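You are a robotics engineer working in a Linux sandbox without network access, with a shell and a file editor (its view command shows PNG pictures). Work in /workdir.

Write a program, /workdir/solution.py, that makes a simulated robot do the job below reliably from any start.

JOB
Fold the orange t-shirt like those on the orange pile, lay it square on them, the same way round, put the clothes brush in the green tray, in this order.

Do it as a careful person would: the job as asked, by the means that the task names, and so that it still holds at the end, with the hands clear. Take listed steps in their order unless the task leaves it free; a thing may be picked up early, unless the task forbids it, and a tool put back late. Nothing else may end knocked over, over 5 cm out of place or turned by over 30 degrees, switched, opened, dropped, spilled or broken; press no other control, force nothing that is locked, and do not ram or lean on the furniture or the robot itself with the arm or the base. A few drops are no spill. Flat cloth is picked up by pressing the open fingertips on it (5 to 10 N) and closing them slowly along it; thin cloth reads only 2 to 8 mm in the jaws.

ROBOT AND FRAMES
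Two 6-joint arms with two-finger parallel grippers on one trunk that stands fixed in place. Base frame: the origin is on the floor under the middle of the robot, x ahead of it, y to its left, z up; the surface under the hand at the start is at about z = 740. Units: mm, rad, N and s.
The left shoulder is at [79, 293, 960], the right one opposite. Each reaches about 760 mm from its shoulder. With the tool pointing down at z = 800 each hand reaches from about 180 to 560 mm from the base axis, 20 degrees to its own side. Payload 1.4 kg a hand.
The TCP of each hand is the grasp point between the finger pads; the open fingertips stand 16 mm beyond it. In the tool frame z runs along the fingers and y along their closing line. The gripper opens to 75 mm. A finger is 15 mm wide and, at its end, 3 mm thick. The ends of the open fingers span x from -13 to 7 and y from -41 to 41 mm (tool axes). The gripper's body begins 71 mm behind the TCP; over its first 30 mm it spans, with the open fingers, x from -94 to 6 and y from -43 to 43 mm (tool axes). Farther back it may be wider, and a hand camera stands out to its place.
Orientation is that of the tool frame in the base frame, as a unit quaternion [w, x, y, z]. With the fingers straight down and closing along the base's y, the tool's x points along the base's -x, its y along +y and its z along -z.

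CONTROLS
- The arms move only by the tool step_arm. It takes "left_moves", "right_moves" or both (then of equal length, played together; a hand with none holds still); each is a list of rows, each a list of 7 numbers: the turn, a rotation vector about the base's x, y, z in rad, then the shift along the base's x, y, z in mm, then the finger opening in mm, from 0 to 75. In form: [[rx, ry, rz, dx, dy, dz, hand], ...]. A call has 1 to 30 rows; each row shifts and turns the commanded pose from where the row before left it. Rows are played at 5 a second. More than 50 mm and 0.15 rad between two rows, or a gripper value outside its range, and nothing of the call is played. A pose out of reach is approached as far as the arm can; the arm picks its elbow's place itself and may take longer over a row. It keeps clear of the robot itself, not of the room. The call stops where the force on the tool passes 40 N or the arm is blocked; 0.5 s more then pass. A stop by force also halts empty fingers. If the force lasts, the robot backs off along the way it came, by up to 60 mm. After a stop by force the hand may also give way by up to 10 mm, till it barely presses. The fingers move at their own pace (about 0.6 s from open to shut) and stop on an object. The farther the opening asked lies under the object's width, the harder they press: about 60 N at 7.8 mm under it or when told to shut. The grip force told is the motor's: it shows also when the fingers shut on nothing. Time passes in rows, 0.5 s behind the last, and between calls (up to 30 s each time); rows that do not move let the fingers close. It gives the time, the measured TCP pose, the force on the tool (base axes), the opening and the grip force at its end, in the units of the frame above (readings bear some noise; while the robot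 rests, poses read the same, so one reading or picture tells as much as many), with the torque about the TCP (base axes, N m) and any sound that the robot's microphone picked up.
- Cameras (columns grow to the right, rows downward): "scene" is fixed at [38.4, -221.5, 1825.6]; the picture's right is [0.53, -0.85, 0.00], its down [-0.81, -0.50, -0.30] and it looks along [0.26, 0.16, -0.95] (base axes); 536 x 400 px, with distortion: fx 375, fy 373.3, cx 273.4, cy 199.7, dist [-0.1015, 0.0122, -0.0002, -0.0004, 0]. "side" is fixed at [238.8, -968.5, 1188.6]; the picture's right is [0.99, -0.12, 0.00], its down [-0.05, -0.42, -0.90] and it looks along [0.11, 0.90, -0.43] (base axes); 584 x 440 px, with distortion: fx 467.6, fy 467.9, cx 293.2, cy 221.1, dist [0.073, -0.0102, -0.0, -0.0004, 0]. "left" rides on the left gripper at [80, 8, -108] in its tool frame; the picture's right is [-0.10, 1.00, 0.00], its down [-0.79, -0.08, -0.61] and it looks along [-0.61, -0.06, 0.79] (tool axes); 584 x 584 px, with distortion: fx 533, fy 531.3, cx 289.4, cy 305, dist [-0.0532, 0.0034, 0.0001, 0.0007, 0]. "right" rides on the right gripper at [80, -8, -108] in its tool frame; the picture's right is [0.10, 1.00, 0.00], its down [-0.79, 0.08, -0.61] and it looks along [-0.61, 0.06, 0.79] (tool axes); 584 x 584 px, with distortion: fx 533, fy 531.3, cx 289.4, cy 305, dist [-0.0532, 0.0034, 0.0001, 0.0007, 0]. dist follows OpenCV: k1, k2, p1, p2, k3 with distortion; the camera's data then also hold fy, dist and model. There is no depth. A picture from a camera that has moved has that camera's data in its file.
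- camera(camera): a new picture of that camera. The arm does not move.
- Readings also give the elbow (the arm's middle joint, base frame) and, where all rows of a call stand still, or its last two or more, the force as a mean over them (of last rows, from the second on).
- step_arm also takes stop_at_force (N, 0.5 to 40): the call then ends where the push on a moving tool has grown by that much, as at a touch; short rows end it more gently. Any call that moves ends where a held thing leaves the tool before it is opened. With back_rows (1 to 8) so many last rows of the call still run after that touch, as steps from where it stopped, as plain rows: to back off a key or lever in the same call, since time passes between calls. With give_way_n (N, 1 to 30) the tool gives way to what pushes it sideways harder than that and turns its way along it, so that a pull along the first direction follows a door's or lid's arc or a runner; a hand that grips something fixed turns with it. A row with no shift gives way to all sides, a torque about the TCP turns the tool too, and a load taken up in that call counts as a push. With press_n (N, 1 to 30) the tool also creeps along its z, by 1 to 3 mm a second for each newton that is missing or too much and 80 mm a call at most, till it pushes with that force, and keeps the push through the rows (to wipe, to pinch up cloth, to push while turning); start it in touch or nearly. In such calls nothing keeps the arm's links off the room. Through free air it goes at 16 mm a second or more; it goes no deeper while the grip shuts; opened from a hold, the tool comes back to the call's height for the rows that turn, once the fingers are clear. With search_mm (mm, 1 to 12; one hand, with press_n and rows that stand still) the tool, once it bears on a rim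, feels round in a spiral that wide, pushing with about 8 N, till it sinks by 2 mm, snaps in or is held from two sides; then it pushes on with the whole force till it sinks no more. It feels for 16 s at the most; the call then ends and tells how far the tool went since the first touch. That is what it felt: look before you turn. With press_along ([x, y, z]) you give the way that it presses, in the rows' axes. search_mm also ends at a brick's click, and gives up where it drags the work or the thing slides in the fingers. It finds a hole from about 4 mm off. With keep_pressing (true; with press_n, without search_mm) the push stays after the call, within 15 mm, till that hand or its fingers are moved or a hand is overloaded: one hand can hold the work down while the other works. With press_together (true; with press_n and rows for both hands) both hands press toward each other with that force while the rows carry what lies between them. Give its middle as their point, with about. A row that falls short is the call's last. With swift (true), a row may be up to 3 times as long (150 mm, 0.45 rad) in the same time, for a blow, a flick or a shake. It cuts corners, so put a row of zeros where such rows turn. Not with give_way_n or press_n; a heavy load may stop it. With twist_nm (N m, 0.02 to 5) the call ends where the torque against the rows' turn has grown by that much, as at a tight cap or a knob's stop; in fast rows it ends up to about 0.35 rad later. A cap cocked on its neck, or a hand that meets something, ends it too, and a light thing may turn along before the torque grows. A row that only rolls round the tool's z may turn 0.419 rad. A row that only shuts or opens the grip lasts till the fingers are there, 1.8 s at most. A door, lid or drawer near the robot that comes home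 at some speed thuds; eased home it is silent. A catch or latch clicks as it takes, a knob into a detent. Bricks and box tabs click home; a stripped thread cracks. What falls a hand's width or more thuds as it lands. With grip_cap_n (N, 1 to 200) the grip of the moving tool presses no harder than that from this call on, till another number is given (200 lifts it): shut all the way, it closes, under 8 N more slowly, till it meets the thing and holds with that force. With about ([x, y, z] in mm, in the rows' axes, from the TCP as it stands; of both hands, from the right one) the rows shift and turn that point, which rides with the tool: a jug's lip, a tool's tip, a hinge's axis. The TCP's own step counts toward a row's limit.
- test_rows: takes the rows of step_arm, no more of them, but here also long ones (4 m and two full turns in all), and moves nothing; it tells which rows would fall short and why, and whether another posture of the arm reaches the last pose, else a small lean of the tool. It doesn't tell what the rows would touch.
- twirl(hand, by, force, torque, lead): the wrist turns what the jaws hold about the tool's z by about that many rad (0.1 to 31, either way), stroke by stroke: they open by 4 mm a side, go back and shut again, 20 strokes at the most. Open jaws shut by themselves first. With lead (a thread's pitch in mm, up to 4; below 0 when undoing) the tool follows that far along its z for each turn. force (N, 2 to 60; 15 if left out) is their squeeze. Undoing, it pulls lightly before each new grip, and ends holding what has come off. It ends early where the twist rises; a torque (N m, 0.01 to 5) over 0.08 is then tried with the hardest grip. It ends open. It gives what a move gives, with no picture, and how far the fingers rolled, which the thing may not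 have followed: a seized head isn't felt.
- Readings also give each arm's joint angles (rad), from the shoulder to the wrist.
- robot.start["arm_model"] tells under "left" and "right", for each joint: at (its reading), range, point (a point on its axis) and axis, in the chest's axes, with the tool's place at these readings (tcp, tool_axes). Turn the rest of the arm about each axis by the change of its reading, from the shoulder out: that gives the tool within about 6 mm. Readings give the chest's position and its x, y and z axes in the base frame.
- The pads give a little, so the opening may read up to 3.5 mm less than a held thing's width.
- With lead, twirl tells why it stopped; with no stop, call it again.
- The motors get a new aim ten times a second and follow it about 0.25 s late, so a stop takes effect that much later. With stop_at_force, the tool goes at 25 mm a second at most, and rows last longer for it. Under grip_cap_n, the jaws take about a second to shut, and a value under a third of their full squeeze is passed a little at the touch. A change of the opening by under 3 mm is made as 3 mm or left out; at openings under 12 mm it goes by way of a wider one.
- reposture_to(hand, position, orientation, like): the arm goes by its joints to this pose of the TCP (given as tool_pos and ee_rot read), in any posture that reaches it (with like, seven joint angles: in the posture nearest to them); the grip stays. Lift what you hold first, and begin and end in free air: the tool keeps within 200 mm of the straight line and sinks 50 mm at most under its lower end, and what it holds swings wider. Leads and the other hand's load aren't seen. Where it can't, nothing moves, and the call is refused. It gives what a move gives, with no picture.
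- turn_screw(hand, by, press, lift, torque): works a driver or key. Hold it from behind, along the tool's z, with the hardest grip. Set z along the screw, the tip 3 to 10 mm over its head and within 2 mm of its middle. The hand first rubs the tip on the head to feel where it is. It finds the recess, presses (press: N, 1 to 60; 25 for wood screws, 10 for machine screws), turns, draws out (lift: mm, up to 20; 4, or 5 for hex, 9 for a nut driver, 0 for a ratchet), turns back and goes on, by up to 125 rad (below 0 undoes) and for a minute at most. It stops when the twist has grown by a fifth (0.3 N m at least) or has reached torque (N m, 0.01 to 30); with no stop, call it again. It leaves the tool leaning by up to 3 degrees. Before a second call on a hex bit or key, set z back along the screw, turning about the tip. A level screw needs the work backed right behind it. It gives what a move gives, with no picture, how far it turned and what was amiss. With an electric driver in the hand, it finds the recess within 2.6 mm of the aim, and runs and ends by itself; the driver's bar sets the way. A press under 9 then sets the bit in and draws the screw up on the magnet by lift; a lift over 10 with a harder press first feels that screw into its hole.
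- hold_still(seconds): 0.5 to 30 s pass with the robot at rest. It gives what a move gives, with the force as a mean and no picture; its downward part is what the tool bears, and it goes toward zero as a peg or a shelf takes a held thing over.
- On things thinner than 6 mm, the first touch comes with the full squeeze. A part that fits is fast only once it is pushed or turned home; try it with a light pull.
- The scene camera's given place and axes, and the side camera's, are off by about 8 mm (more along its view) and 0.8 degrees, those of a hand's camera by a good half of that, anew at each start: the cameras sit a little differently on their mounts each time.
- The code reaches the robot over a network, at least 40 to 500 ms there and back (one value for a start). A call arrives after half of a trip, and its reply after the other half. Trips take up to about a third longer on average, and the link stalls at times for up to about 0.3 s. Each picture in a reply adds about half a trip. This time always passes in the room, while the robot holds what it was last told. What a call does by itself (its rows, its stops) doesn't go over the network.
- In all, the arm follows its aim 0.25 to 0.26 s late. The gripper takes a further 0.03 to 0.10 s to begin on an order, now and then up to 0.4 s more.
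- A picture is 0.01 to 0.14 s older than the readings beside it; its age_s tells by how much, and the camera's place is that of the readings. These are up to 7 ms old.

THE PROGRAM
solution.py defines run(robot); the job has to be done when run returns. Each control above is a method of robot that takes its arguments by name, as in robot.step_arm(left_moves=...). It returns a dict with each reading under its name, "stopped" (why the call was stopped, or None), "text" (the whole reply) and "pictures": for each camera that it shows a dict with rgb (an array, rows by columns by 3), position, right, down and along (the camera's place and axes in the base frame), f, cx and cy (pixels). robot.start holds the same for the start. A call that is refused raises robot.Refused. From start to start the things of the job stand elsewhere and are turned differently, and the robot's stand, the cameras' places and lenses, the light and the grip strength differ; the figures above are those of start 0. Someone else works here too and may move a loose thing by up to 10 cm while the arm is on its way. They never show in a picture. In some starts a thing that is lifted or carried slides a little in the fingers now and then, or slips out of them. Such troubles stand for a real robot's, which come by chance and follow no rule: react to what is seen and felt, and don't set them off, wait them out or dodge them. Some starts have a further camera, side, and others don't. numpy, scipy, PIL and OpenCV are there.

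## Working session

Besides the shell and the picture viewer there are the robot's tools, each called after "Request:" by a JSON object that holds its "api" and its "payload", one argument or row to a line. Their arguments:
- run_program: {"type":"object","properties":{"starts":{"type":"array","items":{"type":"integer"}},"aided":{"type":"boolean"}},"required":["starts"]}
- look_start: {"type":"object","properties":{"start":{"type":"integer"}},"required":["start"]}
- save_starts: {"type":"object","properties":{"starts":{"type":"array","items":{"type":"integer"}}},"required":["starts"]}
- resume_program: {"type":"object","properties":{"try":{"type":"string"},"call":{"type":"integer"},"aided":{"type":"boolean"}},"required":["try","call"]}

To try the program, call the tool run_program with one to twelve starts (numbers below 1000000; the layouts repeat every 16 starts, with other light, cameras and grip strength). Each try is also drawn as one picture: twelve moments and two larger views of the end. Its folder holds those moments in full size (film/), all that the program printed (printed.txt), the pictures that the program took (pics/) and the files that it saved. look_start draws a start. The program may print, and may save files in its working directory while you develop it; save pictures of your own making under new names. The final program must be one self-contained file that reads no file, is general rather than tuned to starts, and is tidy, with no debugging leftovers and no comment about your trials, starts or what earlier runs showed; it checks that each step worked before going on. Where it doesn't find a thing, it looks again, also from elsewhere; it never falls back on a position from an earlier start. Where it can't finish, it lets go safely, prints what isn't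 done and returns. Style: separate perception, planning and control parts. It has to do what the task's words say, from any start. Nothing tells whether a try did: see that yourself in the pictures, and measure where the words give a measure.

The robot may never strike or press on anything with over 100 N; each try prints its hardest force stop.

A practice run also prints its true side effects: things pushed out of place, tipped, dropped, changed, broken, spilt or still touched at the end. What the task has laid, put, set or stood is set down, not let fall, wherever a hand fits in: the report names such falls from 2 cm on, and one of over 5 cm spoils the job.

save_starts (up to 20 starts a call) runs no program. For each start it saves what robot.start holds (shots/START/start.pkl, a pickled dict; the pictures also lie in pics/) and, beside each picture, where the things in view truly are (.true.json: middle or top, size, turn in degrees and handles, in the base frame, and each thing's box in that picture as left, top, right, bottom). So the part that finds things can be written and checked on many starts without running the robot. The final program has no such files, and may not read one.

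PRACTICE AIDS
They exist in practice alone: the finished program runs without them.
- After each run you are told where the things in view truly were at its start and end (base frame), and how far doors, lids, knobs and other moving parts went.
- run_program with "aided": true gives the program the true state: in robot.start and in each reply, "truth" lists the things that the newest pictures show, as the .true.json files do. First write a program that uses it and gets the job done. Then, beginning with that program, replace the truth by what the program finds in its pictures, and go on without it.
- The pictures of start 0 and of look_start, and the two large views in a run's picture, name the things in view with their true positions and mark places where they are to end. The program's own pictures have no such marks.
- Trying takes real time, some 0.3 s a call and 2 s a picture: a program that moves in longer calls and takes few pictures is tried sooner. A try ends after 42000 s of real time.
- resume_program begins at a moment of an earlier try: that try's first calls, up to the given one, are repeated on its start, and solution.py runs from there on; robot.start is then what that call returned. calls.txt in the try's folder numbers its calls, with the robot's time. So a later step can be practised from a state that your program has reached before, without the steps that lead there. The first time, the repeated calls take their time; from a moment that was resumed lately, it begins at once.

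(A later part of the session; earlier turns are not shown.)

```bash
cd /workdir && wc -l src/*.py && cat src/0_head.py && cat src/1_perception.py
```

```text
   88 src/0_head.py
  256 src/1_perception.py
  323 src/2_planning.py
  116 src/3_control.py
  234 src/4_job.py
 1017 total
"""Fold the orange t-shirt, lay it on the orange pile, put the clothes brush in the green tray.

The shirt stays print up throughout. It is slid round until it lies crosswise, both sides are
folded under, the strip is slid on until its collar points away, and it is lifted by its middle
line, which halves it, and laid on the pile. Units: mm, rad, N; base frame.
"""
import contextlib
import itertools
import math
from dataclasses import dataclass, replace
from functools import cached_property, partial

import cv2
import numpy as np
from scipy import ndimage
from scipy.optimize import least_squares
from scipy.spatial.distance import cdist
from scipy.spatial.transform import Rotation

SIDES = ("left", "right")
SIGN = {"left": 1, "right": -1}
TABLE = 740.0
CLOTH = TABLE + 2.0
UP = np.array([0.0, 0.0, 1.0])
FINGERTIP = 16.0
OPEN = 75.0
rad = math.radians


class Trouble(Exception):
    """A step that cannot be finished."""


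def wrap(angle, period=2 * math.pi):
    return (angle + period / 2) % period - period / 2


def direction(angle):
    return np.array([math.cos(angle), math.sin(angle), 0.0])


@dataclass(frozen=True)
class Patch:
    """A rectangle on a level plane; a garment's heading points to its collar."""
    x: float
    y: float
    heading: float
    length: float
    width: float
    z: float = CLOTH

    @property
    def centre(self):
        return np.array([self.x, self.y, self.z])

    @property
    def along(self):
        return direction(self.heading)

    @property
    def across(self):
        return direction(self.heading + math.pi / 2)

    def at(self, along, across, up=0.0):
        return self.centre + along * self.along + across * self.across + up * UP

    def local(self, points):
        return (np.asarray(points)[..., :2] - self.centre[:2]) @ np.array([self.along[:2], self.across[:2]]).T

    def distance(self, points):
        return np.linalg.norm(np.maximum(abs(self.local(points)) - [self.length / 2, self.width / 2], 0), axis=-1)

    def holds(self, points, margin=0.0):
        return self.distance(points) <= margin

    def corners(self):
        return np.array([self.at(a * self.length / 2, b * self.width / 2) for a in (-1, 1) for b in (-1, 1)])

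    def moved(self, along=0.0, across=0.0, turn=0.0, **changes):
        x, y, _ = self.at(along, across)
        return replace(self, x=x, y=y, heading=self.heading + turn, **changes)

    def shifted(self, by):
        return replace(self, x=self.x + by[0], y=self.y + by[1])

    def toward(self, other, share):
        x, y, z = self.centre + (other.centre - self.centre) * share
        return replace(self, x=x, y=y, z=z, heading=self.heading + wrap(other.heading - self.heading) * share)
# ---------------------------------------------------------------------------- perception

WORKSPACE = Patch(520.0, 0.0, 0.0, 720.0, 1500.0)
FIRST_LOOK = Patch(480.0, 0.0, 0.0, 450.0, 700.0)
TIP_CORNERS = np.array([[7.0, -39.0, FINGERTIP], [7.0, 39.0, FINGERTIP]])


class View:
    """A picture with its camera; shift corrects the camera's given place."""

    def __init__(self, picture, shift=0.0):
        self.rgb = np.asarray(picture["rgb"], np.float32)
        self.position = np.array(picture["position"], float) + shift
        self.axes = np.array([picture["right"], picture["down"], picture["along"]], float)
        self.focal = np.array([picture["f"], picture.get("fy", picture["f"])], float)
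        self.middle = np.array([picture["cx"], picture["cy"]], float)
        self.distortion = picture.get("dist", [0.0] * 5)

    def project(self, points):
        x, y, depth = np.moveaxis((points - self.position) @ self.axes.T, -1, 0)
        x, y = np.clip([x, y] / np.maximum(depth, 1e-3), -1.3, 1.3)
        k1, k2, p1, p2, k3 = self.distortion
        r2 = x * x + y * y
        gain = 1 + r2 * (k1 + r2 * (k2 + r2 * k3))
        u = x * gain + 2 * p1 * x * y + p2 * (r2 + 2 * x * x)
        v = y * gain + 2 * p2 * x * y + p1 * (r2 + 2 * y * y)
        return np.stack([u, v], -1) * self.focal + self.middle


class Plan:
    """What a view shows of a patch, as if seen from straight above, with the white set neutral."""

    def __init__(self, view, patch, step):
        self.step = step
        along, across = np.meshgrid(*[np.arange(-round(size / 2 / step), round(size / 2 / step) + 1) * step
                                      for size in (patch.length, patch.width)], indexing="ij")
        self.points = patch.centre + along[..., None] * patch.along + across[..., None] * patch.across
        pixels = view.project(self.points).astype(np.float32)
        self.seen = ((pixels >= 0) & (pixels <= np.array(view.rgb.shape[1::-1]) - 1)).all(-1)
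        rgb = cv2.remap(cv2.GaussianBlur(view.rgb, (0, 0), 0.6), pixels[..., 0], pixels[..., 1], cv2.INTER_LINEAR)
        floor = rgb.min(-1) * self.seen
        white = np.median(rgb[floor >= np.percentile(floor, 88)], axis=0)
        self.red, self.green, self.blue = np.moveaxis(rgb / np.maximum(white, 1.0), -1, 0) * self.seen
        self.warmth = (self.red - self.blue) / np.maximum(self.red, 0.05)
        self.hue = (self.green - self.blue) / np.maximum(self.red - self.blue, 0.01)

    def orange(self):
        mask = (self.warmth > 0.33) & (self.hue < 0.43) & (self.red > 0.3)
        return ndimage.binary_fill_holes(ndimage.binary_closing(mask))

    def wooden(self):
        return (self.warmth > 0.28) & (self.hue > 0.42) & (self.hue < 0.8) & (self.red > 0.42)

    def greenish(self):
        return (self.green - np.maximum(self.red, self.blue) > 0.18 * self.green) & (self.green > 0.2)

    def paleness(self):
        return np.clip(self.blue / np.maximum(self.red, 0.05), 0, 1).astype(np.float32)

    def depth(self, mask):
        return cv2.distanceTransform(mask.astype(np.uint8), cv2.DIST_L2, cv2.DIST_MASK_PRECISE) * self.step

    def blobs(self, mask, least_area):
        """The connected parts of a mask, the largest first."""
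        labels, _ = ndimage.label(mask)
        areas = np.bincount(labels.ravel())[1:] * self.step ** 2
        return [labels == i + 1 for i in np.argsort(-areas) if areas[i] >= least_area]


def around(patch, margin, **changes):
    return replace(patch, length=patch.length + 2 * margin, width=patch.width + 2 * margin, **changes)


def enclosing(points):
    """The smallest rectangle round some points of a level plane."""
    (x, y), (first, second), angle = cv2.minAreaRect(points[:, :2].astype(np.float32))
    heading = wrap(rad(angle + (90 if second > first else 0)), math.pi)
    return Patch(x, y, heading, max(first, second), min(first, second), points[0, 2])


def edges(points, patch, stations):
    """The right and the left edge of a shape at some stations along a patch."""
    along, across = patch.local(points).T
    slices = [across[abs(along - station) < 4] for station in stations]
    return np.array([(part.min(), part.max()) if len(part) else (np.nan, np.nan) for part in slices]).T


def straight_line(stations, values):
    """Slope and offset of a line through the values, unmoved by a few strays."""
    known = np.isfinite(values)
    if known.sum() < len(values) / 2:
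        return 0.0, 0.0
    return least_squares(lambda line: np.polyval(line, stations[known]) - values[known], [0.0, 0.0],
                         loss="soft_l1", f_scale=1.5).x


def square_up(points, patch):
    """Lay a patch on a shape's middle line, from end to end, as wide as its hem half."""
    for _ in range(3):
        low, high = np.percentile(patch.local(points)[:, 0], [0.2, 99.9])
        patch = patch.moved(along=(low + high) / 2, length=high - low)
        stations = np.linspace(-0.45, 0.38, 40) * patch.length
        right, left = edges(points, patch, stations)
        slope, offset = straight_line(stations, (left + right) / 2)
        patch = patch.moved(across=offset, turn=math.atan(slope), width=np.nanmedian((left - right)[stations < 0]))
    return patch


def align_to_side(points, patch):
    """Lay a flat shirt's patch on a shirt of which only the hem and the left side are unfolded."""
    stations = np.linspace(-0.45, 0.0, 25) * patch.length
    for _ in range(3):
        slope, offset = straight_line(stations, edges(points, patch, stations)[1])
        patch = patch.moved(across=offset - patch.width / 2, turn=math.atan(slope))
    return patch.moved(along=np.percentile(patch.local(points)[:, 0], 0.2) + patch.length / 2)


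def mirror_axis(plan, mask):
    """The heading of a flat shirt: along its axis of symmetry, toward the wider end."""
    points = plan.points[mask][::7, :2]
    centre = points.mean(0)
    hull = set(map(tuple, np.round(points / 12).astype(int)))

    def match(angle):
        normal = direction(angle + math.pi / 2)[:2]
        mirrored = points - 2 * np.outer((points - centre) @ normal, normal)
        return sum(cell in hull for cell in map(tuple, np.round(mirrored / 12).astype(int)))

    patch = Patch(*centre, max(np.radians(np.arange(0, 180, 3)), key=match), 0.0, 0.0)
    along, across = patch.local(points).T
    return patch if np.average(along, weights=across ** 4) > 0 else patch.moved(turn=-math.pi)


def find_garments(view):
    """The flat shirt and, roughly, the orange pile."""
    plan = Plan(view, WORKSPACE, 2.5)
    orange = plan.orange()
    cores = plan.blobs(plan.depth(orange) > 60, 400)
    if len(cores) < 2:
        return None
    pile = around(enclosing(plan.points[cores[1]]), 60)
    rest = next(blob for blob in plan.blobs(orange & ~pile.holds(plan.points, 6), 400) if blob[cores[0]].any())
    return square_up(plan.points[rest], mirror_axis(plan, rest)), pile


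def garment_points(view, guess, pile):
    """The points of the garment that lies about where guess is."""
    plan = Plan(view, around(guess, 230), 2.0)
    blobs = plan.blobs(plan.orange() & ~pile.holds(plan.points, 14), 20000)
    return plan.points[blobs[0]] if blobs else None


def find_print(view, patch):
    """The middle of the boldest part of the print on a garment."""
    plan = Plan(view, around(patch, 60), 2.0)
    inside = (plan.depth(plan.orange()) > 25) & patch.holds(plan.points)
    if not inside.any():
        return None
    pale = (plan.paleness() - np.median(plan.paleness()[inside])) * inside
    boldness = cv2.GaussianBlur(pale, (0, 0), 18 / plan.step)
    return plan.points.reshape(-1, 3)[boldness.argmax()]


def find_pile(view, guess):
    """The top of the pile that lies about where guess is; its print lies toward the folded end."""
    plan = Plan(view, around(guess, 160), 1.5)
    orange = plan.orange()
    depth = plan.depth(orange)
    cores = [core for core in plan.blobs(depth > 60, 400) if enclosing(plan.points[core]).length < 150]
    if not cores:
        return None
    core = min(cores, key=lambda blob: np.linalg.norm(plan.points[blob].mean(0) - guess.centre))
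    top = orange & around(enclosing(plan.points[core]), 64).holds(plan.points)
    points = plan.points[top]
    inside = top & (depth > 12)
    ink = np.maximum(plan.paleness()[inside] - np.median(plan.paleness()[inside]) - 0.12, 0)
    if ink.sum() == 0:
        return None
    middle = np.average(plan.points[inside], axis=0, weights=ink)
    pile = enclosing(points)
    collarward = plan.points[inside].mean(0) - middle
    pile = max((pile.moved(turn=k * math.pi / 2) for k in range(4)), key=lambda patch: patch.along @ collarward)
    for _ in range(2):
        stations = np.linspace(-0.3, 0.2, 20) * pile.length
        slopes = [straight_line(stations, edge)[0] for edge in edges(points, pile, stations)]
        pile = pile.moved(turn=math.atan(np.mean(slopes)))
    low, high = np.percentile(pile.local(points), [0.3, 99.7], axis=0)
    flank = (pile.local(view.position) - pile.local(middle)) * (pile.z - TABLE - 12) / (view.position[2] - pile.z)
    low, high = low - np.minimum(flank, 0), high - np.maximum(flank, 0)
    pile = pile.moved(along=(low[0] + high[0]) / 2, across=pile.local(middle)[1], length=high[0] - low[0],
                      width=high[1] - low[1])
    return replace(pile, heading=wrap(pile.heading))


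def find_box(plan, mask, lengths, widths, least_share):
    """The largest rectangle of about the given size that a part of a mask spans and fills enough."""
    for blob in plan.blobs(ndimage.binary_opening(ndimage.binary_closing(mask, iterations=2), iterations=2), 1200):
        box = enclosing(plan.points[blob])
        filled = blob.sum() * plan.step ** 2 > least_share * box.length * box.width
        if filled and lengths[0] < box.length < lengths[1] and widths[0] < box.width < widths[1]:
            return box
    return None


def find_brush(view, region):
    plan = Plan(view, region, 2.0)
    return find_box(plan, plan.wooden(), (85, 150), (16, 62), 0.6)


def find_tray(view, region):
    plan = Plan(view, region, 2.0)
    return find_box(plan, plan.greenish(), (135, 230), (60, 125), 0.25)


def has_moved(before, now, region, colour):
    """Whether a colour shows where it did not before; what the arms hide counts for nothing."""
    earlier, later = Plan(before, region, 2.5), Plan(now, region, 2.5)
    return bool(later.blobs(colour(later) & (earlier.depth(~colour(earlier)) > 6), 300))


def mount_error(picture, tcp, axes):
    """How far a hand camera sits from its given place (tool axes), told by the open fingertips."""
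    view = View(picture)
    corners = tcp + TIP_CORNERS @ axes.T
    red = cv2.GaussianBlur(view.rgb[..., 0], (0, 0), 1.0)
    tips = []
    for column, row in np.round(view.project(corners)).astype(int):
        window = red[row - 60:row + 110, column - 70:column + 70]
        dark, light = np.percentile(window, [3, 75])
        labels, _ = ndimage.label(window < dark + 0.4 * (light - dark))
        rows, columns = np.nonzero(labels == np.bincount(labels[-1], minlength=2)[1:].argmax() + 1)
        if len(rows) < 500 or rows.min() == 0:
            return None
        tips.append([column - 70 + columns[rows <= rows.min() + 4].mean(), row - 60 + rows.min()])
    found = least_squares(lambda error: (view.project(corners - axes @ error) - tips).ravel(), np.zeros(3))
    return found.x if np.linalg.norm(found.x) < 18 and abs(found.fun).max() < 8 else None


def scene_error(scene, close, spot, level):
    """What must be added to the scene camera's places, told by a print that a hand camera sees
    at the touched spot; level is that spot's true height."""
    near = Plan(close, Patch(*spot[:2], 0.0, 130.0, 130.0, spot[2]), 0.5)
    clear = ndimage.binary_erosion(near.red > 0.55 * np.percentile(near.red[near.seen], 70), iterations=6)
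    clear = clear.astype(np.float32)
    pale = cv2.GaussianBlur(near.paleness() * clear, (0, 0), 5) / (cv2.GaussianBlur(clear, (0, 0), 5) + 1e-6)
    pale, clear = pale[::2, ::2], clear[::2, ::2]
    far = Plan(scene, Patch(*spot[:2], 0.0, 230.0, 230.0, level), 1.0).paleness()
    best = (0.6, None)
    for degrees in range(-8, 9, 2):
        turn = cv2.getRotationMatrix2D((65, 65), degrees, 1.0)
        scores = cv2.matchTemplate(far, cv2.warpAffine(pale, turn, pale.shape), cv2.TM_CCOEFF_NORMED,
                                   mask=cv2.warpAffine(clear, turn, pale.shape, flags=cv2.INTER_NEAREST))
        scores = np.nan_to_num(scores, posinf=0, neginf=0)
        if scores.max() > best[0]:
            best = (scores.max(), np.array([*(50 - np.array(np.unravel_index(scores.argmax(), scores.shape))), 0.0]))
    return best[1]
```

```bash
cd /workdir && cat src/2_planning.py
```

```text
# ---------------------------------------------------------------------------- planning

FINGERS_DOWN = np.diag([-1.0, 1.0, -1.0])
HAND_BALLS = np.array([[80, 0, -108], [-82, 31, -83], [-82, -31, -83], [-6, 31, -83], [-6, -31, -83],
                       [-44, 0, -135], [-44, 0, -175]], float)
HAND_RADII = np.array([35, 15, 15, 15, 15, 38, 42], float)
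DECK_CORNER = np.array([155.0, 460.0, 870.0])   # of the platform that carries the arms
CRUISE = TABLE + 110.0
REST_RADIUS = 205.0
PARK_BEARINGS = {"left": (10, 35, -15, -45), "right": (10, 35, 60, 80, -15, -45)}   # degrees outward; a wall is left

# How dearly yaw, lean and roll are given up where a pose is out of reach.
ANY_ATTITUDE = (1.0, 0.3, 0.5)
LEVEL_JAWS = (1.0, 0.3, 3.0)
STEADY_LEAN = (1.0, 1.0, 0.4)

HOLD_SPAN = 51.0        # from the strip's middle line to each hand
HOLD_SLACK = 3.0
HOLD_LEAN = rad(34)
HANG_LEAN = rad(22)
LAY_ROLL = rad(35)
LAY_BEYOND = 60.0
LAY_INSET = 14.0
LAY_HEIGHT = 22.0


@dataclass(frozen=True)
class SideFold:
    line: float         # left of the shirt's middle line, as a share of its width
    lifts: dict         # how high each hand lifts that line
    swing: float        # how far inward it is carried
    overrun: float      # how far past its place it is laid back, which pulls the flap straight
    roundness: float    # of the way up; a square one keeps the flap off what lies folded


SIDE_FOLDS = (SideFold(-0.2, {"left": 180.0, "right": 180.0}, 150.0, 40.0, 1.0),
              SideFold(0.26, {"left": 115.0, "right": 175.0}, 152.0, 15.0, 0.45))


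@dataclass(frozen=True, eq=False)
class Pose:
    """The fingertips' place; yaw turns the hand, lean tips the fingers forward, roll to the left."""
    tip: np.ndarray
    yaw: float
    lean: float = 0.0
    roll: float = 0.0

    @property
    def attitude(self):
        return np.array([self.yaw, self.lean, self.roll])

    @cached_property
    def axes(self):
        (cy, cl, cr), (sy, sl, sr) = np.cos(self.attitude), np.sin(self.attitude)
        return (np.array([[cy, -sy, 0], [sy, cy, 0], [0, 0, 1]]) @ np.array([[1, 0, 0], [0, cr, -sr], [0, sr, cr]])
                @ np.array([[cl, 0, -sl], [0, 1, 0], [sl, 0, cl]]) @ FINGERS_DOWN)

    @property
    def tcp(self):
        return self.tip - FINGERTIP * self.axes[:, 2]

    @property
    def balls(self):
        return self.tcp + HAND_BALLS @ self.axes.T

    def shifted(self, by):
        return replace(self, tip=self.tip + by)

    def toward(self, other, share):
        return pose_of(self.tip + (other.tip - self.tip) * share,
                       Rotation.from_rotvec(self.turn_to(other) * share).as_matrix() @ self.axes)

    def turn_to(self, other):
        return Rotation.from_matrix(other.axes @ self.axes.T).as_rotvec()


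def pose_of(tip, axes, near_yaw=0.0):
    yaw, roll, back = Rotation.from_matrix(axes @ FINGERS_DOWN).as_euler("ZXY")
    return Pose(tip, near_yaw + wrap(yaw - near_yaw), -back, roll)


class Arm:
    """The geometry of one arm, taken from the robot's arm model."""

    def __init__(self, model, chest):
        points, axes = np.array(model["point"]) + chest, np.array(model["axis"])
        tcp, tool = np.array(model["tcp"]) + chest, np.array(model["tool_axes"])
        wrist = points[5] + axes[5] * ((points[6] - points[5]) @ axes[5])
        self.base = np.array([*points[0, :2], points[1, 2]])
        self.offset, self.upper, self.fore, self.link = np.linalg.norm(
            np.diff([self.base, points[1], points[3], points[4], wrist], axis=0), axis=1)
        self.wrist = tool @ (wrist - tcp)
        joints = [1, 3, 4, 5, 6]
        limits = np.array(model["range"])[joints]
        self.play = (limits[:, 1] - limits[:, 0]) / 2 - 0.04
        self.middle = limits.mean(1) - np.array(model["at"])[joints] + self.solve(tcp, tool.T)[0]
        self.middle[3:] = 0.0

    def solve(self, tcp, axes):
        """The angles from the shoulder out, the reach to spare, and the joints' places."""
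        wrist = tcp + axes @ self.wrist
        bearing = self.bearing(wrist)
        out, sideways = direction(bearing), direction(bearing + math.pi / 2)
        fingers = axes[:, 2]
        lean = math.atan2(fingers @ out, -fingers[2])
        shoulder = self.base + self.offset * out
        forearm_end = wrist - self.link * (math.sin(lean) * out - math.cos(lean) * UP)
        ahead, height = (forearm_end - shoulder) @ out, forearm_end[2] - shoulder[2]
        span, slope = math.hypot(ahead, height), math.atan2(height, ahead)
        upper = slope + corner_angle(self.upper, span, self.fore)
        fore = slope - corner_angle(self.fore, span, self.upper)
        back = -(math.cos(lean) * out + math.sin(lean) * UP)
        angles = np.array([math.pi / 2 - upper, upper - fore, fore + math.pi / 2 - lean,
                           math.asin(max(-1.0, min(1.0, fingers @ sideways))),
                           math.atan2(-axes[:, 1] @ back, axes[:, 0] @ back)])
        elbow = shoulder + self.upper * (math.cos(upper) * out + math.sin(upper) * UP)
        return angles, self.upper + self.fore - span, np.array([shoulder, elbow, forearm_end, wrist, tcp])

    def bearing(self, point):
        return math.atan2(point[1] - self.base[1], point[0] - self.base[0])

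    def margins(self, pose, other=None):
        """The room left, in about mm, to the arm's limits, the table, the robot and the other hand."""
        angles, spare, _ = self.solve(pose.tcp, pose.axes)
        balls = pose.balls
        rooms = [[spare - 4], 200 * (self.play - abs(angles - self.middle)),
                 balls[:, 2] - HAND_RADII - TABLE + 4,
                 np.linalg.norm((balls - self.base)[:, :2], axis=1) - HAND_RADII - 55,
                 np.linalg.norm(np.maximum(abs(balls) - DECK_CORNER, 0), axis=1) - HAND_RADII - 20]
        if other is not None:
            rooms.append((cdist(balls, other.balls) - HAND_RADII).min(1) - HAND_RADII - 6)
        return np.concatenate(rooms)

    def misfits(self, attitude, wish, weights, other):
        lacking = np.maximum(0, 8 - self.margins(Pose(wish.tip, *attitude), other))
        return np.concatenate([weights * (attitude - wish.attitude), 0.2 * lacking])

    def fit(self, wish, weights=ANY_ATTITUDE, other=None):
        """The pose at the wished place whose attitude is the nearest one that the arm can take."""
        if not self.misfits(wish.attitude, wish, weights, other).any():
            return wish
        bearing = self.bearing(wish.tip)
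        guesses = ([np.clip(wish.yaw, bearing - 1.8, bearing + 1.8), wish.lean, wish.roll],
                   [np.clip(wish.yaw, bearing - 0.8, bearing + 0.8), 0.7, 0.0])
        fits = [least_squares(self.misfits, guess, args=(wish, weights, other), max_nfev=30) for guess in guesses]
        return Pose(wish.tip, *min(fits, key=lambda found: found.cost).x)

    def strain(self, wish, weights=ANY_ATTITUDE):
        """How far a wished pose lies from one that the arm can take."""
        return np.linalg.norm(self.misfits(self.fit(wish, weights).attitude, wish, weights, None))


def corner_angle(first, second, opposite):
    return math.acos(max(-1.0, min(1.0, (first ** 2 + second ** 2 - opposite ** 2) / (2 * first * second))))


def fitted(arms, stage, weights=ANY_ATTITUDE):
    """A stage (a pose for each hand that moves) brought within reach, the hands clear of each other."""
    poses, other = {}, None
    for side, wish in stage.items():
        other = poses[side] = arms[side].fit(wish, weights, other)
    return poses


def shifted(stage, by):
    return {side: pose.shifted(by) for side, pose in stage.items()}


def in_steps(stages, speed):
    """The stages with enough between them that no step is longer than speed."""
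    steps = stages[:1]
    for start, goal in zip(stages, stages[1:]):
        count = math.ceil(max(max(np.linalg.norm(goal[side].tip - start[side].tip) / speed,
                                  np.linalg.norm(start[side].turn_to(goal[side])) / 0.12, 1) for side in goal))
        steps += [{side: start[side].toward(goal[side], (i + 1) / count) for side in goal} for i in range(count)]
    return steps


def plan_route(arms, start, goal):
    """Up, across above all things on the table and clear of the shoulders, and down."""
    def waypoint(side, share):
        first, last = start[side], goal[side]
        tip = first.tip + (last.tip - first.tip) * share
        out = (tip - arms[side].base) * [1, 1, 0]
        return Pose(tip + UP * max(0, CRUISE - tip[2]) + out * max(0, REST_RADIUS / np.linalg.norm(out) - 1),
                    *(first.attitude + (last.attitude - first.attitude) * share))

    stages = [{side: waypoint(side, share) for side in goal} for share in np.linspace(0, 1, 7)]
    return [fitted(arms, stage) for stage in stages + [goal]]


def rest_pose(arms, side, outward=10.0):
    arm, bearing = arms[side], SIGN[side] * rad(outward)
    return arm.fit(Pose(arm.base + REST_RADIUS * direction(bearing), bearing, rad(5)))


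def plan_parks(arms, eye, patches):
    """Places to rest the arms, those first that hide the least of some patches from a camera."""
    def hidden(side, pose):
        joints = arms[side].solve(pose.tcp, pose.axes)[2]
        points = np.concatenate([*(np.linspace(a, b, 6) for a, b in zip(joints, joints[1:])), pose.balls])
        scale = (eye[2] - TABLE) / (eye[2] - points[:, 2])
        shadow = eye + (points - eye) * scale[:, None]
        return sum((np.maximum(0, 60 * scale - patch.distance(shadow)) ** 2).sum() for patch in patches)

    ranked = {side: sorted((rest_pose(arms, side, outward) for outward in PARK_BEARINGS[side]),
                           key=partial(hidden, side)) for side in SIDES}
    return [dict(zip(SIDES, poses)) for poses in zip(*ranked.values())]


def plan_slide(arms, start, goal, holds, bulge=0.0):
    """Stages for fingertips that press on a garment and slide it from start to goal.

    holds gives (along, across, yaw) on the garment for each hand; a yaw of None is left to the arm.
    """
    shares = np.linspace(0, 1, 9)
    patches = [start.toward(goal, share) for share in shares]
    patches = [replace(patch, y=patch.y + bulge * 6.75 * share * (1 - share) ** 2)
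               for patch, share in zip(patches, shares)]
    halfway = patches[len(patches) // 2]
    yaws = {side: arms[side].bearing(halfway.at(along, across)) - halfway.heading if yaw is None else yaw
            for side, (along, across, yaw) in holds.items()}
    return [fitted(arms, {side: Pose(patch.at(along, across), patch.heading + yaws[side], rad(10))
                          for side, (along, across, _) in holds.items()}) for patch in patches]


def shirt_holds(shirt):
    return {"left": (-0.33 * shirt.length, -0.36 * shirt.width, None),
            "right": (0.36 * shirt.length, 0.32 * shirt.width, None)}


def strip_holds(strip):
    return {"left": (-0.37 * strip.length, 0.0, 0.0), "right": (0.25 * strip.length, 0.0, None)}


def fold_pinches(shirt, across):
    """Both hands at the ends of a fold line, the jaws closing across it."""
    return {"left": Pose(shirt.at(23 - shirt.length / 2, across), shirt.heading),
            "right": Pose(shirt.at(shirt.length / 2 - 26, across), shirt.heading + math.pi)}


def crosswise_place(arms, shirt):
    """Where to fold the sides: with the near sleeve on the table, as far as the arms reach."""
    def cost(ahead):
        place = replace(shirt, x=shirt.x + ahead, y=shirt.y - 15, heading=-math.pi / 2)
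        pinches = fold_pinches(place, SIDE_FOLDS[1].line * shirt.width - SIDE_FOLDS[0].overrun)
        return max(arms[side].strain(pose, LEVEL_JAWS) for side, pose in pinches.items()) + abs(ahead - 30) / 700, place

    return min(map(cost, range(-45, 31, 15)), key=lambda choice: choice[0])[1]


def plan_side_fold(arms, pinches, outward, fold):
    """Stages that lift a fold line till its flap hangs, and stages that lay it back on the flap."""
    def stage(out, share, gap=0.0):
        return fitted(arms, {side: pose.shifted(outward * out + UP * (fold.lifts[side] * share + gap))
                             for side, pose in pinches.items()})

    lift = [stage(fold.swing * (math.cos(angle) ** fold.roundness - 1), math.sin(angle) ** fold.roundness)
            for angle in np.radians([30, 45, 60, 75, 85, 90])]
    lay = [stage((fold.swing + fold.overrun) * share - fold.swing, 1 - share, 8 * share)
           for share in np.linspace(0, 1, 7)[1:]]
    return lift, lay


def middle_hold(line, span, lean=HOLD_LEAN, roll=0.0):
    """The hands facing each other on the strip's middle line, the jaws closing across that line."""
    return {side: Pose(line.at(0, SIGN[side] * span), line.heading - SIGN[side] * math.pi / 2, lean, SIGN[side] * roll)
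            for side in SIDES}


def lengthwise_place(arms, strip, pile, near_edge):
    """Where to pick the strip up: collar away, clear of the pile, in good reach of both hands."""
    def cost(heading, y):
        x = max(strip.x - 30, near_edge + 0.37 * strip.length + 25)
        place = replace(strip, x=x, y=y, heading=heading)
        strain = max(arms[side].strain(pose, LEVEL_JAWS) for side, pose in middle_hold(place, HOLD_SPAN).items())
        strain += 0.08 * max(0, np.linalg.norm((place.at(0.25 * strip.length, 0) - arms["right"].base)[:2]) - 640) / 50
        gap = pile.distance(np.linspace(*place.corners()[::2], 12)).min()
        return strain + 0.3 * abs(heading - strip.heading) + abs(y - strip.y) / 1500 + max(0, 25 - gap) / 50, place

    choices = itertools.product(np.radians([-20, -10, 0]), strip.y + np.array([-90, -60, -30, 0, 30]))
    return min(itertools.starmap(cost, choices), key=lambda choice: choice[0])[1]


def plan_half_fold(arms, strip, pile, span):
    """Stages that lift the strip by its middle line, carry it past the pile, lay it back on it and leave."""
    drop = strip.length / 2 + 14
    hanging = replace(strip, z=pile.z + drop + 15)
    lean = HOLD_LEAN + HANG_LEAN

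    def hang_at(beyond):
        return pile.moved(along=pile.length / 2 + beyond, z=pile.z + drop - 0.6 * beyond)

    beyond = next((beyond for beyond in np.arange(LAY_BEYOND, 0, -10)
                   if all(arms[side].margins(pose).min() > 4 for side, pose
                          in fitted(arms, middle_hold(hang_at(beyond), span, lean, LAY_ROLL), STEADY_LEAN).items())), 0)
    start = hang_at(beyond)
    end = pile.moved(along=LAY_INSET - pile.length / 2, z=pile.z + LAY_HEIGHT)
    lift = [middle_hold(strip.toward(hanging, share), span, HOLD_LEAN + HANG_LEAN * share)
            for share in np.linspace(0, 1, 6)[1:]]
    carry = [middle_hold(hanging.toward(replace(start, z=hanging.z), share), span, lean, LAY_ROLL * share)
             for share in np.linspace(0, 1, 10)[1:]]
    lay = [middle_hold(start.toward(end, share), span, HOLD_LEAN + HANG_LEAN * min(1, 2.5 - 2.15 * share), LAY_ROLL)
           for share in np.linspace(0, 1, 8)]
    leave = [middle_hold(end.moved(along=-20 * share, z=end.z + 80 * share), span + 20 * share,
                         roll=LAY_ROLL * (1 - share)) for share in (0.3, 1.0)]
    return [[fitted(arms, stage, STEADY_LEAN) for stage in stages] for stages in (lift, carry, lay, leave)]


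def plan_transfer(arm, brush, place):
    """The poses at which a hand takes the brush across its middle and sets it down, equally tilted."""
    def cost(yaws, lean, roll):
        poses = [Pose(patch.centre * [1, 1, 0] + UP * (patch.z + 10), yaw, lean, roll)
                 for patch, yaw in zip((brush, place), yaws)]
        lacking = sum(max(0, 12 - arm.margins(pose.shifted(UP * up)).min()) for pose in poses for up in (0, 70))
        twist = sum(abs(pose.yaw - arm.bearing(pose.tip)) for pose in poses)
        return lacking + abs(lean) + 3 * abs(roll) + 0.05 * twist, poses

    yaws = itertools.product(*[wrap(patch.heading, math.pi) + np.array([-math.pi, 0, math.pi]) for patch in (brush, place)])
    yaws = [pair for pair in yaws
            if all(abs(yaw - arm.bearing(patch.centre)) < 2.1 for yaw, patch in zip(pair, (brush, place)))]
    choices = itertools.product(yaws, np.radians(range(0, 46, 5)), np.radians([0, -12, 12]))
    return min(itertools.starmap(cost, choices), key=lambda choice: choice[0])
```

```bash
cd /workdir && cat src/3_control.py
```

```text
# ---------------------------------------------------------------------------- control

MOST_ROWS = 30
PRESS_DOWN = {"press_along": [0, 0, -1]}


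class Rig:
    """Moves the hands through stages and keeps the latest readings."""

    def __init__(self, robot):
        self.robot = robot
        self.reading = robot.start
        chest = np.array(robot.start["chest position"], float)
        self.arms = {side: Arm(robot.start["arm_model"][side], chest) for side in SIDES}
        self.opening = dict.fromkeys(SIDES, OPEN)
        self.bias = dict.fromkeys(SIDES, np.zeros(3))       # corrects a hand's readings
        self.mount = dict.fromkeys(SIDES, np.zeros(3))      # corrects its camera's place, in tool axes

    def pose(self, side):
        w, x, y, z = self.reading[f"{side}_ee_rot"]
        axes = Rotation.from_quat([x, y, z, w]).as_matrix()
        tip = np.array(self.reading[f"{side}_tool_pos"]) + FINGERTIP * axes[:, 2] + self.bias[side]
        return pose_of(tip, axes, self.arms[side].bearing(tip))

    def stage(self, sides=SIDES):
        return {side: self.pose(side) for side in sides}

    def width(self, side):
        return self.reading[f"{side}_width"]

    def off(self, stage):
        return max(np.linalg.norm(self.pose(side).tip - pose.tip) for side, pose in stage.items())

    def picture(self, camera):
        return self.robot.camera(camera=camera)["pictures"][camera]

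    def hand_view(self, side, find_mount=False):
        picture, pose = self.picture(side), self.pose(side)
        mount = mount_error(picture, pose.tcp - self.bias[side], pose.axes) if find_mount else None
        if mount is not None:
            self.mount[side] = mount
        return View(picture, self.bias[side] + pose.axes @ self.mount[side])

    def play(self, rows, **options):
        moves = {f"{side}_moves": np.array(rows[side], float).tolist() for side in rows}
        self.reading = self.robot.step_arm(**moves, **options)
        return self.reading["stopped"]

    def grip(self, openings, rows=2, **options):
        self.opening.update(openings)
        return self.play({side: [[0] * 6 + [opening]] * rows for side, opening in openings.items()}, **options)

    def follow(self, stages, speed=40.0, pause=0, **options):
        """Move through the stages, going on from where a call fell short; gives the reason of a stop."""
        sides = list(stages[0])
        steps = in_steps([self.stage(sides), *stages], speed) + stages[-1:] * pause
        setbacks = 0
        while len(steps) > 1:
            part, steps = steps[:MOST_ROWS + 1], steps[min(MOST_ROWS, len(steps) - 1):]
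            rows = {side: [[*a[side].turn_to(b[side]), *(b[side].tcp - a[side].tcp), self.opening[side]]
                           for a, b in zip(part, part[1:])] for side in sides}
            if self.play(rows, **options):
                return self.reading["stopped"]
            if self.off(part[-1]) > 40:
                setbacks += 1
                if setbacks > 4:
                    raise Trouble("an arm cannot go where it is needed")
                reached = min(range(len(part)), key=lambda i: self.off(part[i]))
                steps = in_steps([self.stage(sides), *part[reached + 1 + setbacks:-1], *steps], speed)
        return None

    def move(self, stages, speed=40.0, pause=0, **options):
        stopped = self.follow(stages, speed, pause, **options)
        if stopped:
            raise Trouble(stopped)

    def travel(self, goal, openings=None, speed=42.0):
        self.opening.update(openings or {})
        self.move(plan_route(self.arms, self.stage(goal), goal), speed)

    def rise(self, sides, height=70.0):
        here = self.stage(sides)
        self.move([fitted(self.arms, shifted(here, UP * height * share)) for share in (0.35, 1.0)], 25.0)

    def press(self, sides, force):
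        """Sink till the hands rest on something with that force."""
        for rows in (7, 3, 3, 5, 5):
            before = self.stage(sides)
            self.grip({side: self.opening[side] for side in sides}, rows, press_n=force, **PRESS_DOWN)
            if all(before[side].tip[2] - self.pose(side).tip[2] < 1.5 for side in sides):
                return

    def unload(self, sides):
        """Go straight up a little, so that arms bent by pressing spring back."""
        self.move([shifted(self.stage(sides), UP * 26)], 13.0)

    def slide(self, stages, force):
        """Press the fingertips on cloth and draw it through the stages."""
        self.move([shifted(stages[0], UP * 6)])
        self.press(SIDES, force)
        sunk = {side: UP * (self.pose(side).tip[2] - stages[0][side].tip[2]) for side in SIDES}
        stages = [{side: pose.shifted(sunk[side]) for side, pose in stage.items()} for stage in stages[1:]]
        self.move(stages, 12.0, 2, press_n=force, **PRESS_DOWN)
        self.rise(SIDES)

    def pinch(self, stage, force):
        """Press the open fingertips on cloth and close them along it."""
        self.move([shifted(stage, UP * 5)])
        opening = max(self.opening[side] for side in stage)
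        widths = [opening, *np.arange(opening, 0, -5), 0, 0, 0]
        self.opening.update({side: 0.0 for side in stage})
        for _ in range(4):
            if not self.play({side: [[0] * 6 + [width] for width in widths] for side in stage},
                             press_n=force, **PRESS_DOWN):
                break
            widths = [width for width in widths if width < max(map(self.width, stage)) or width == 0]
```

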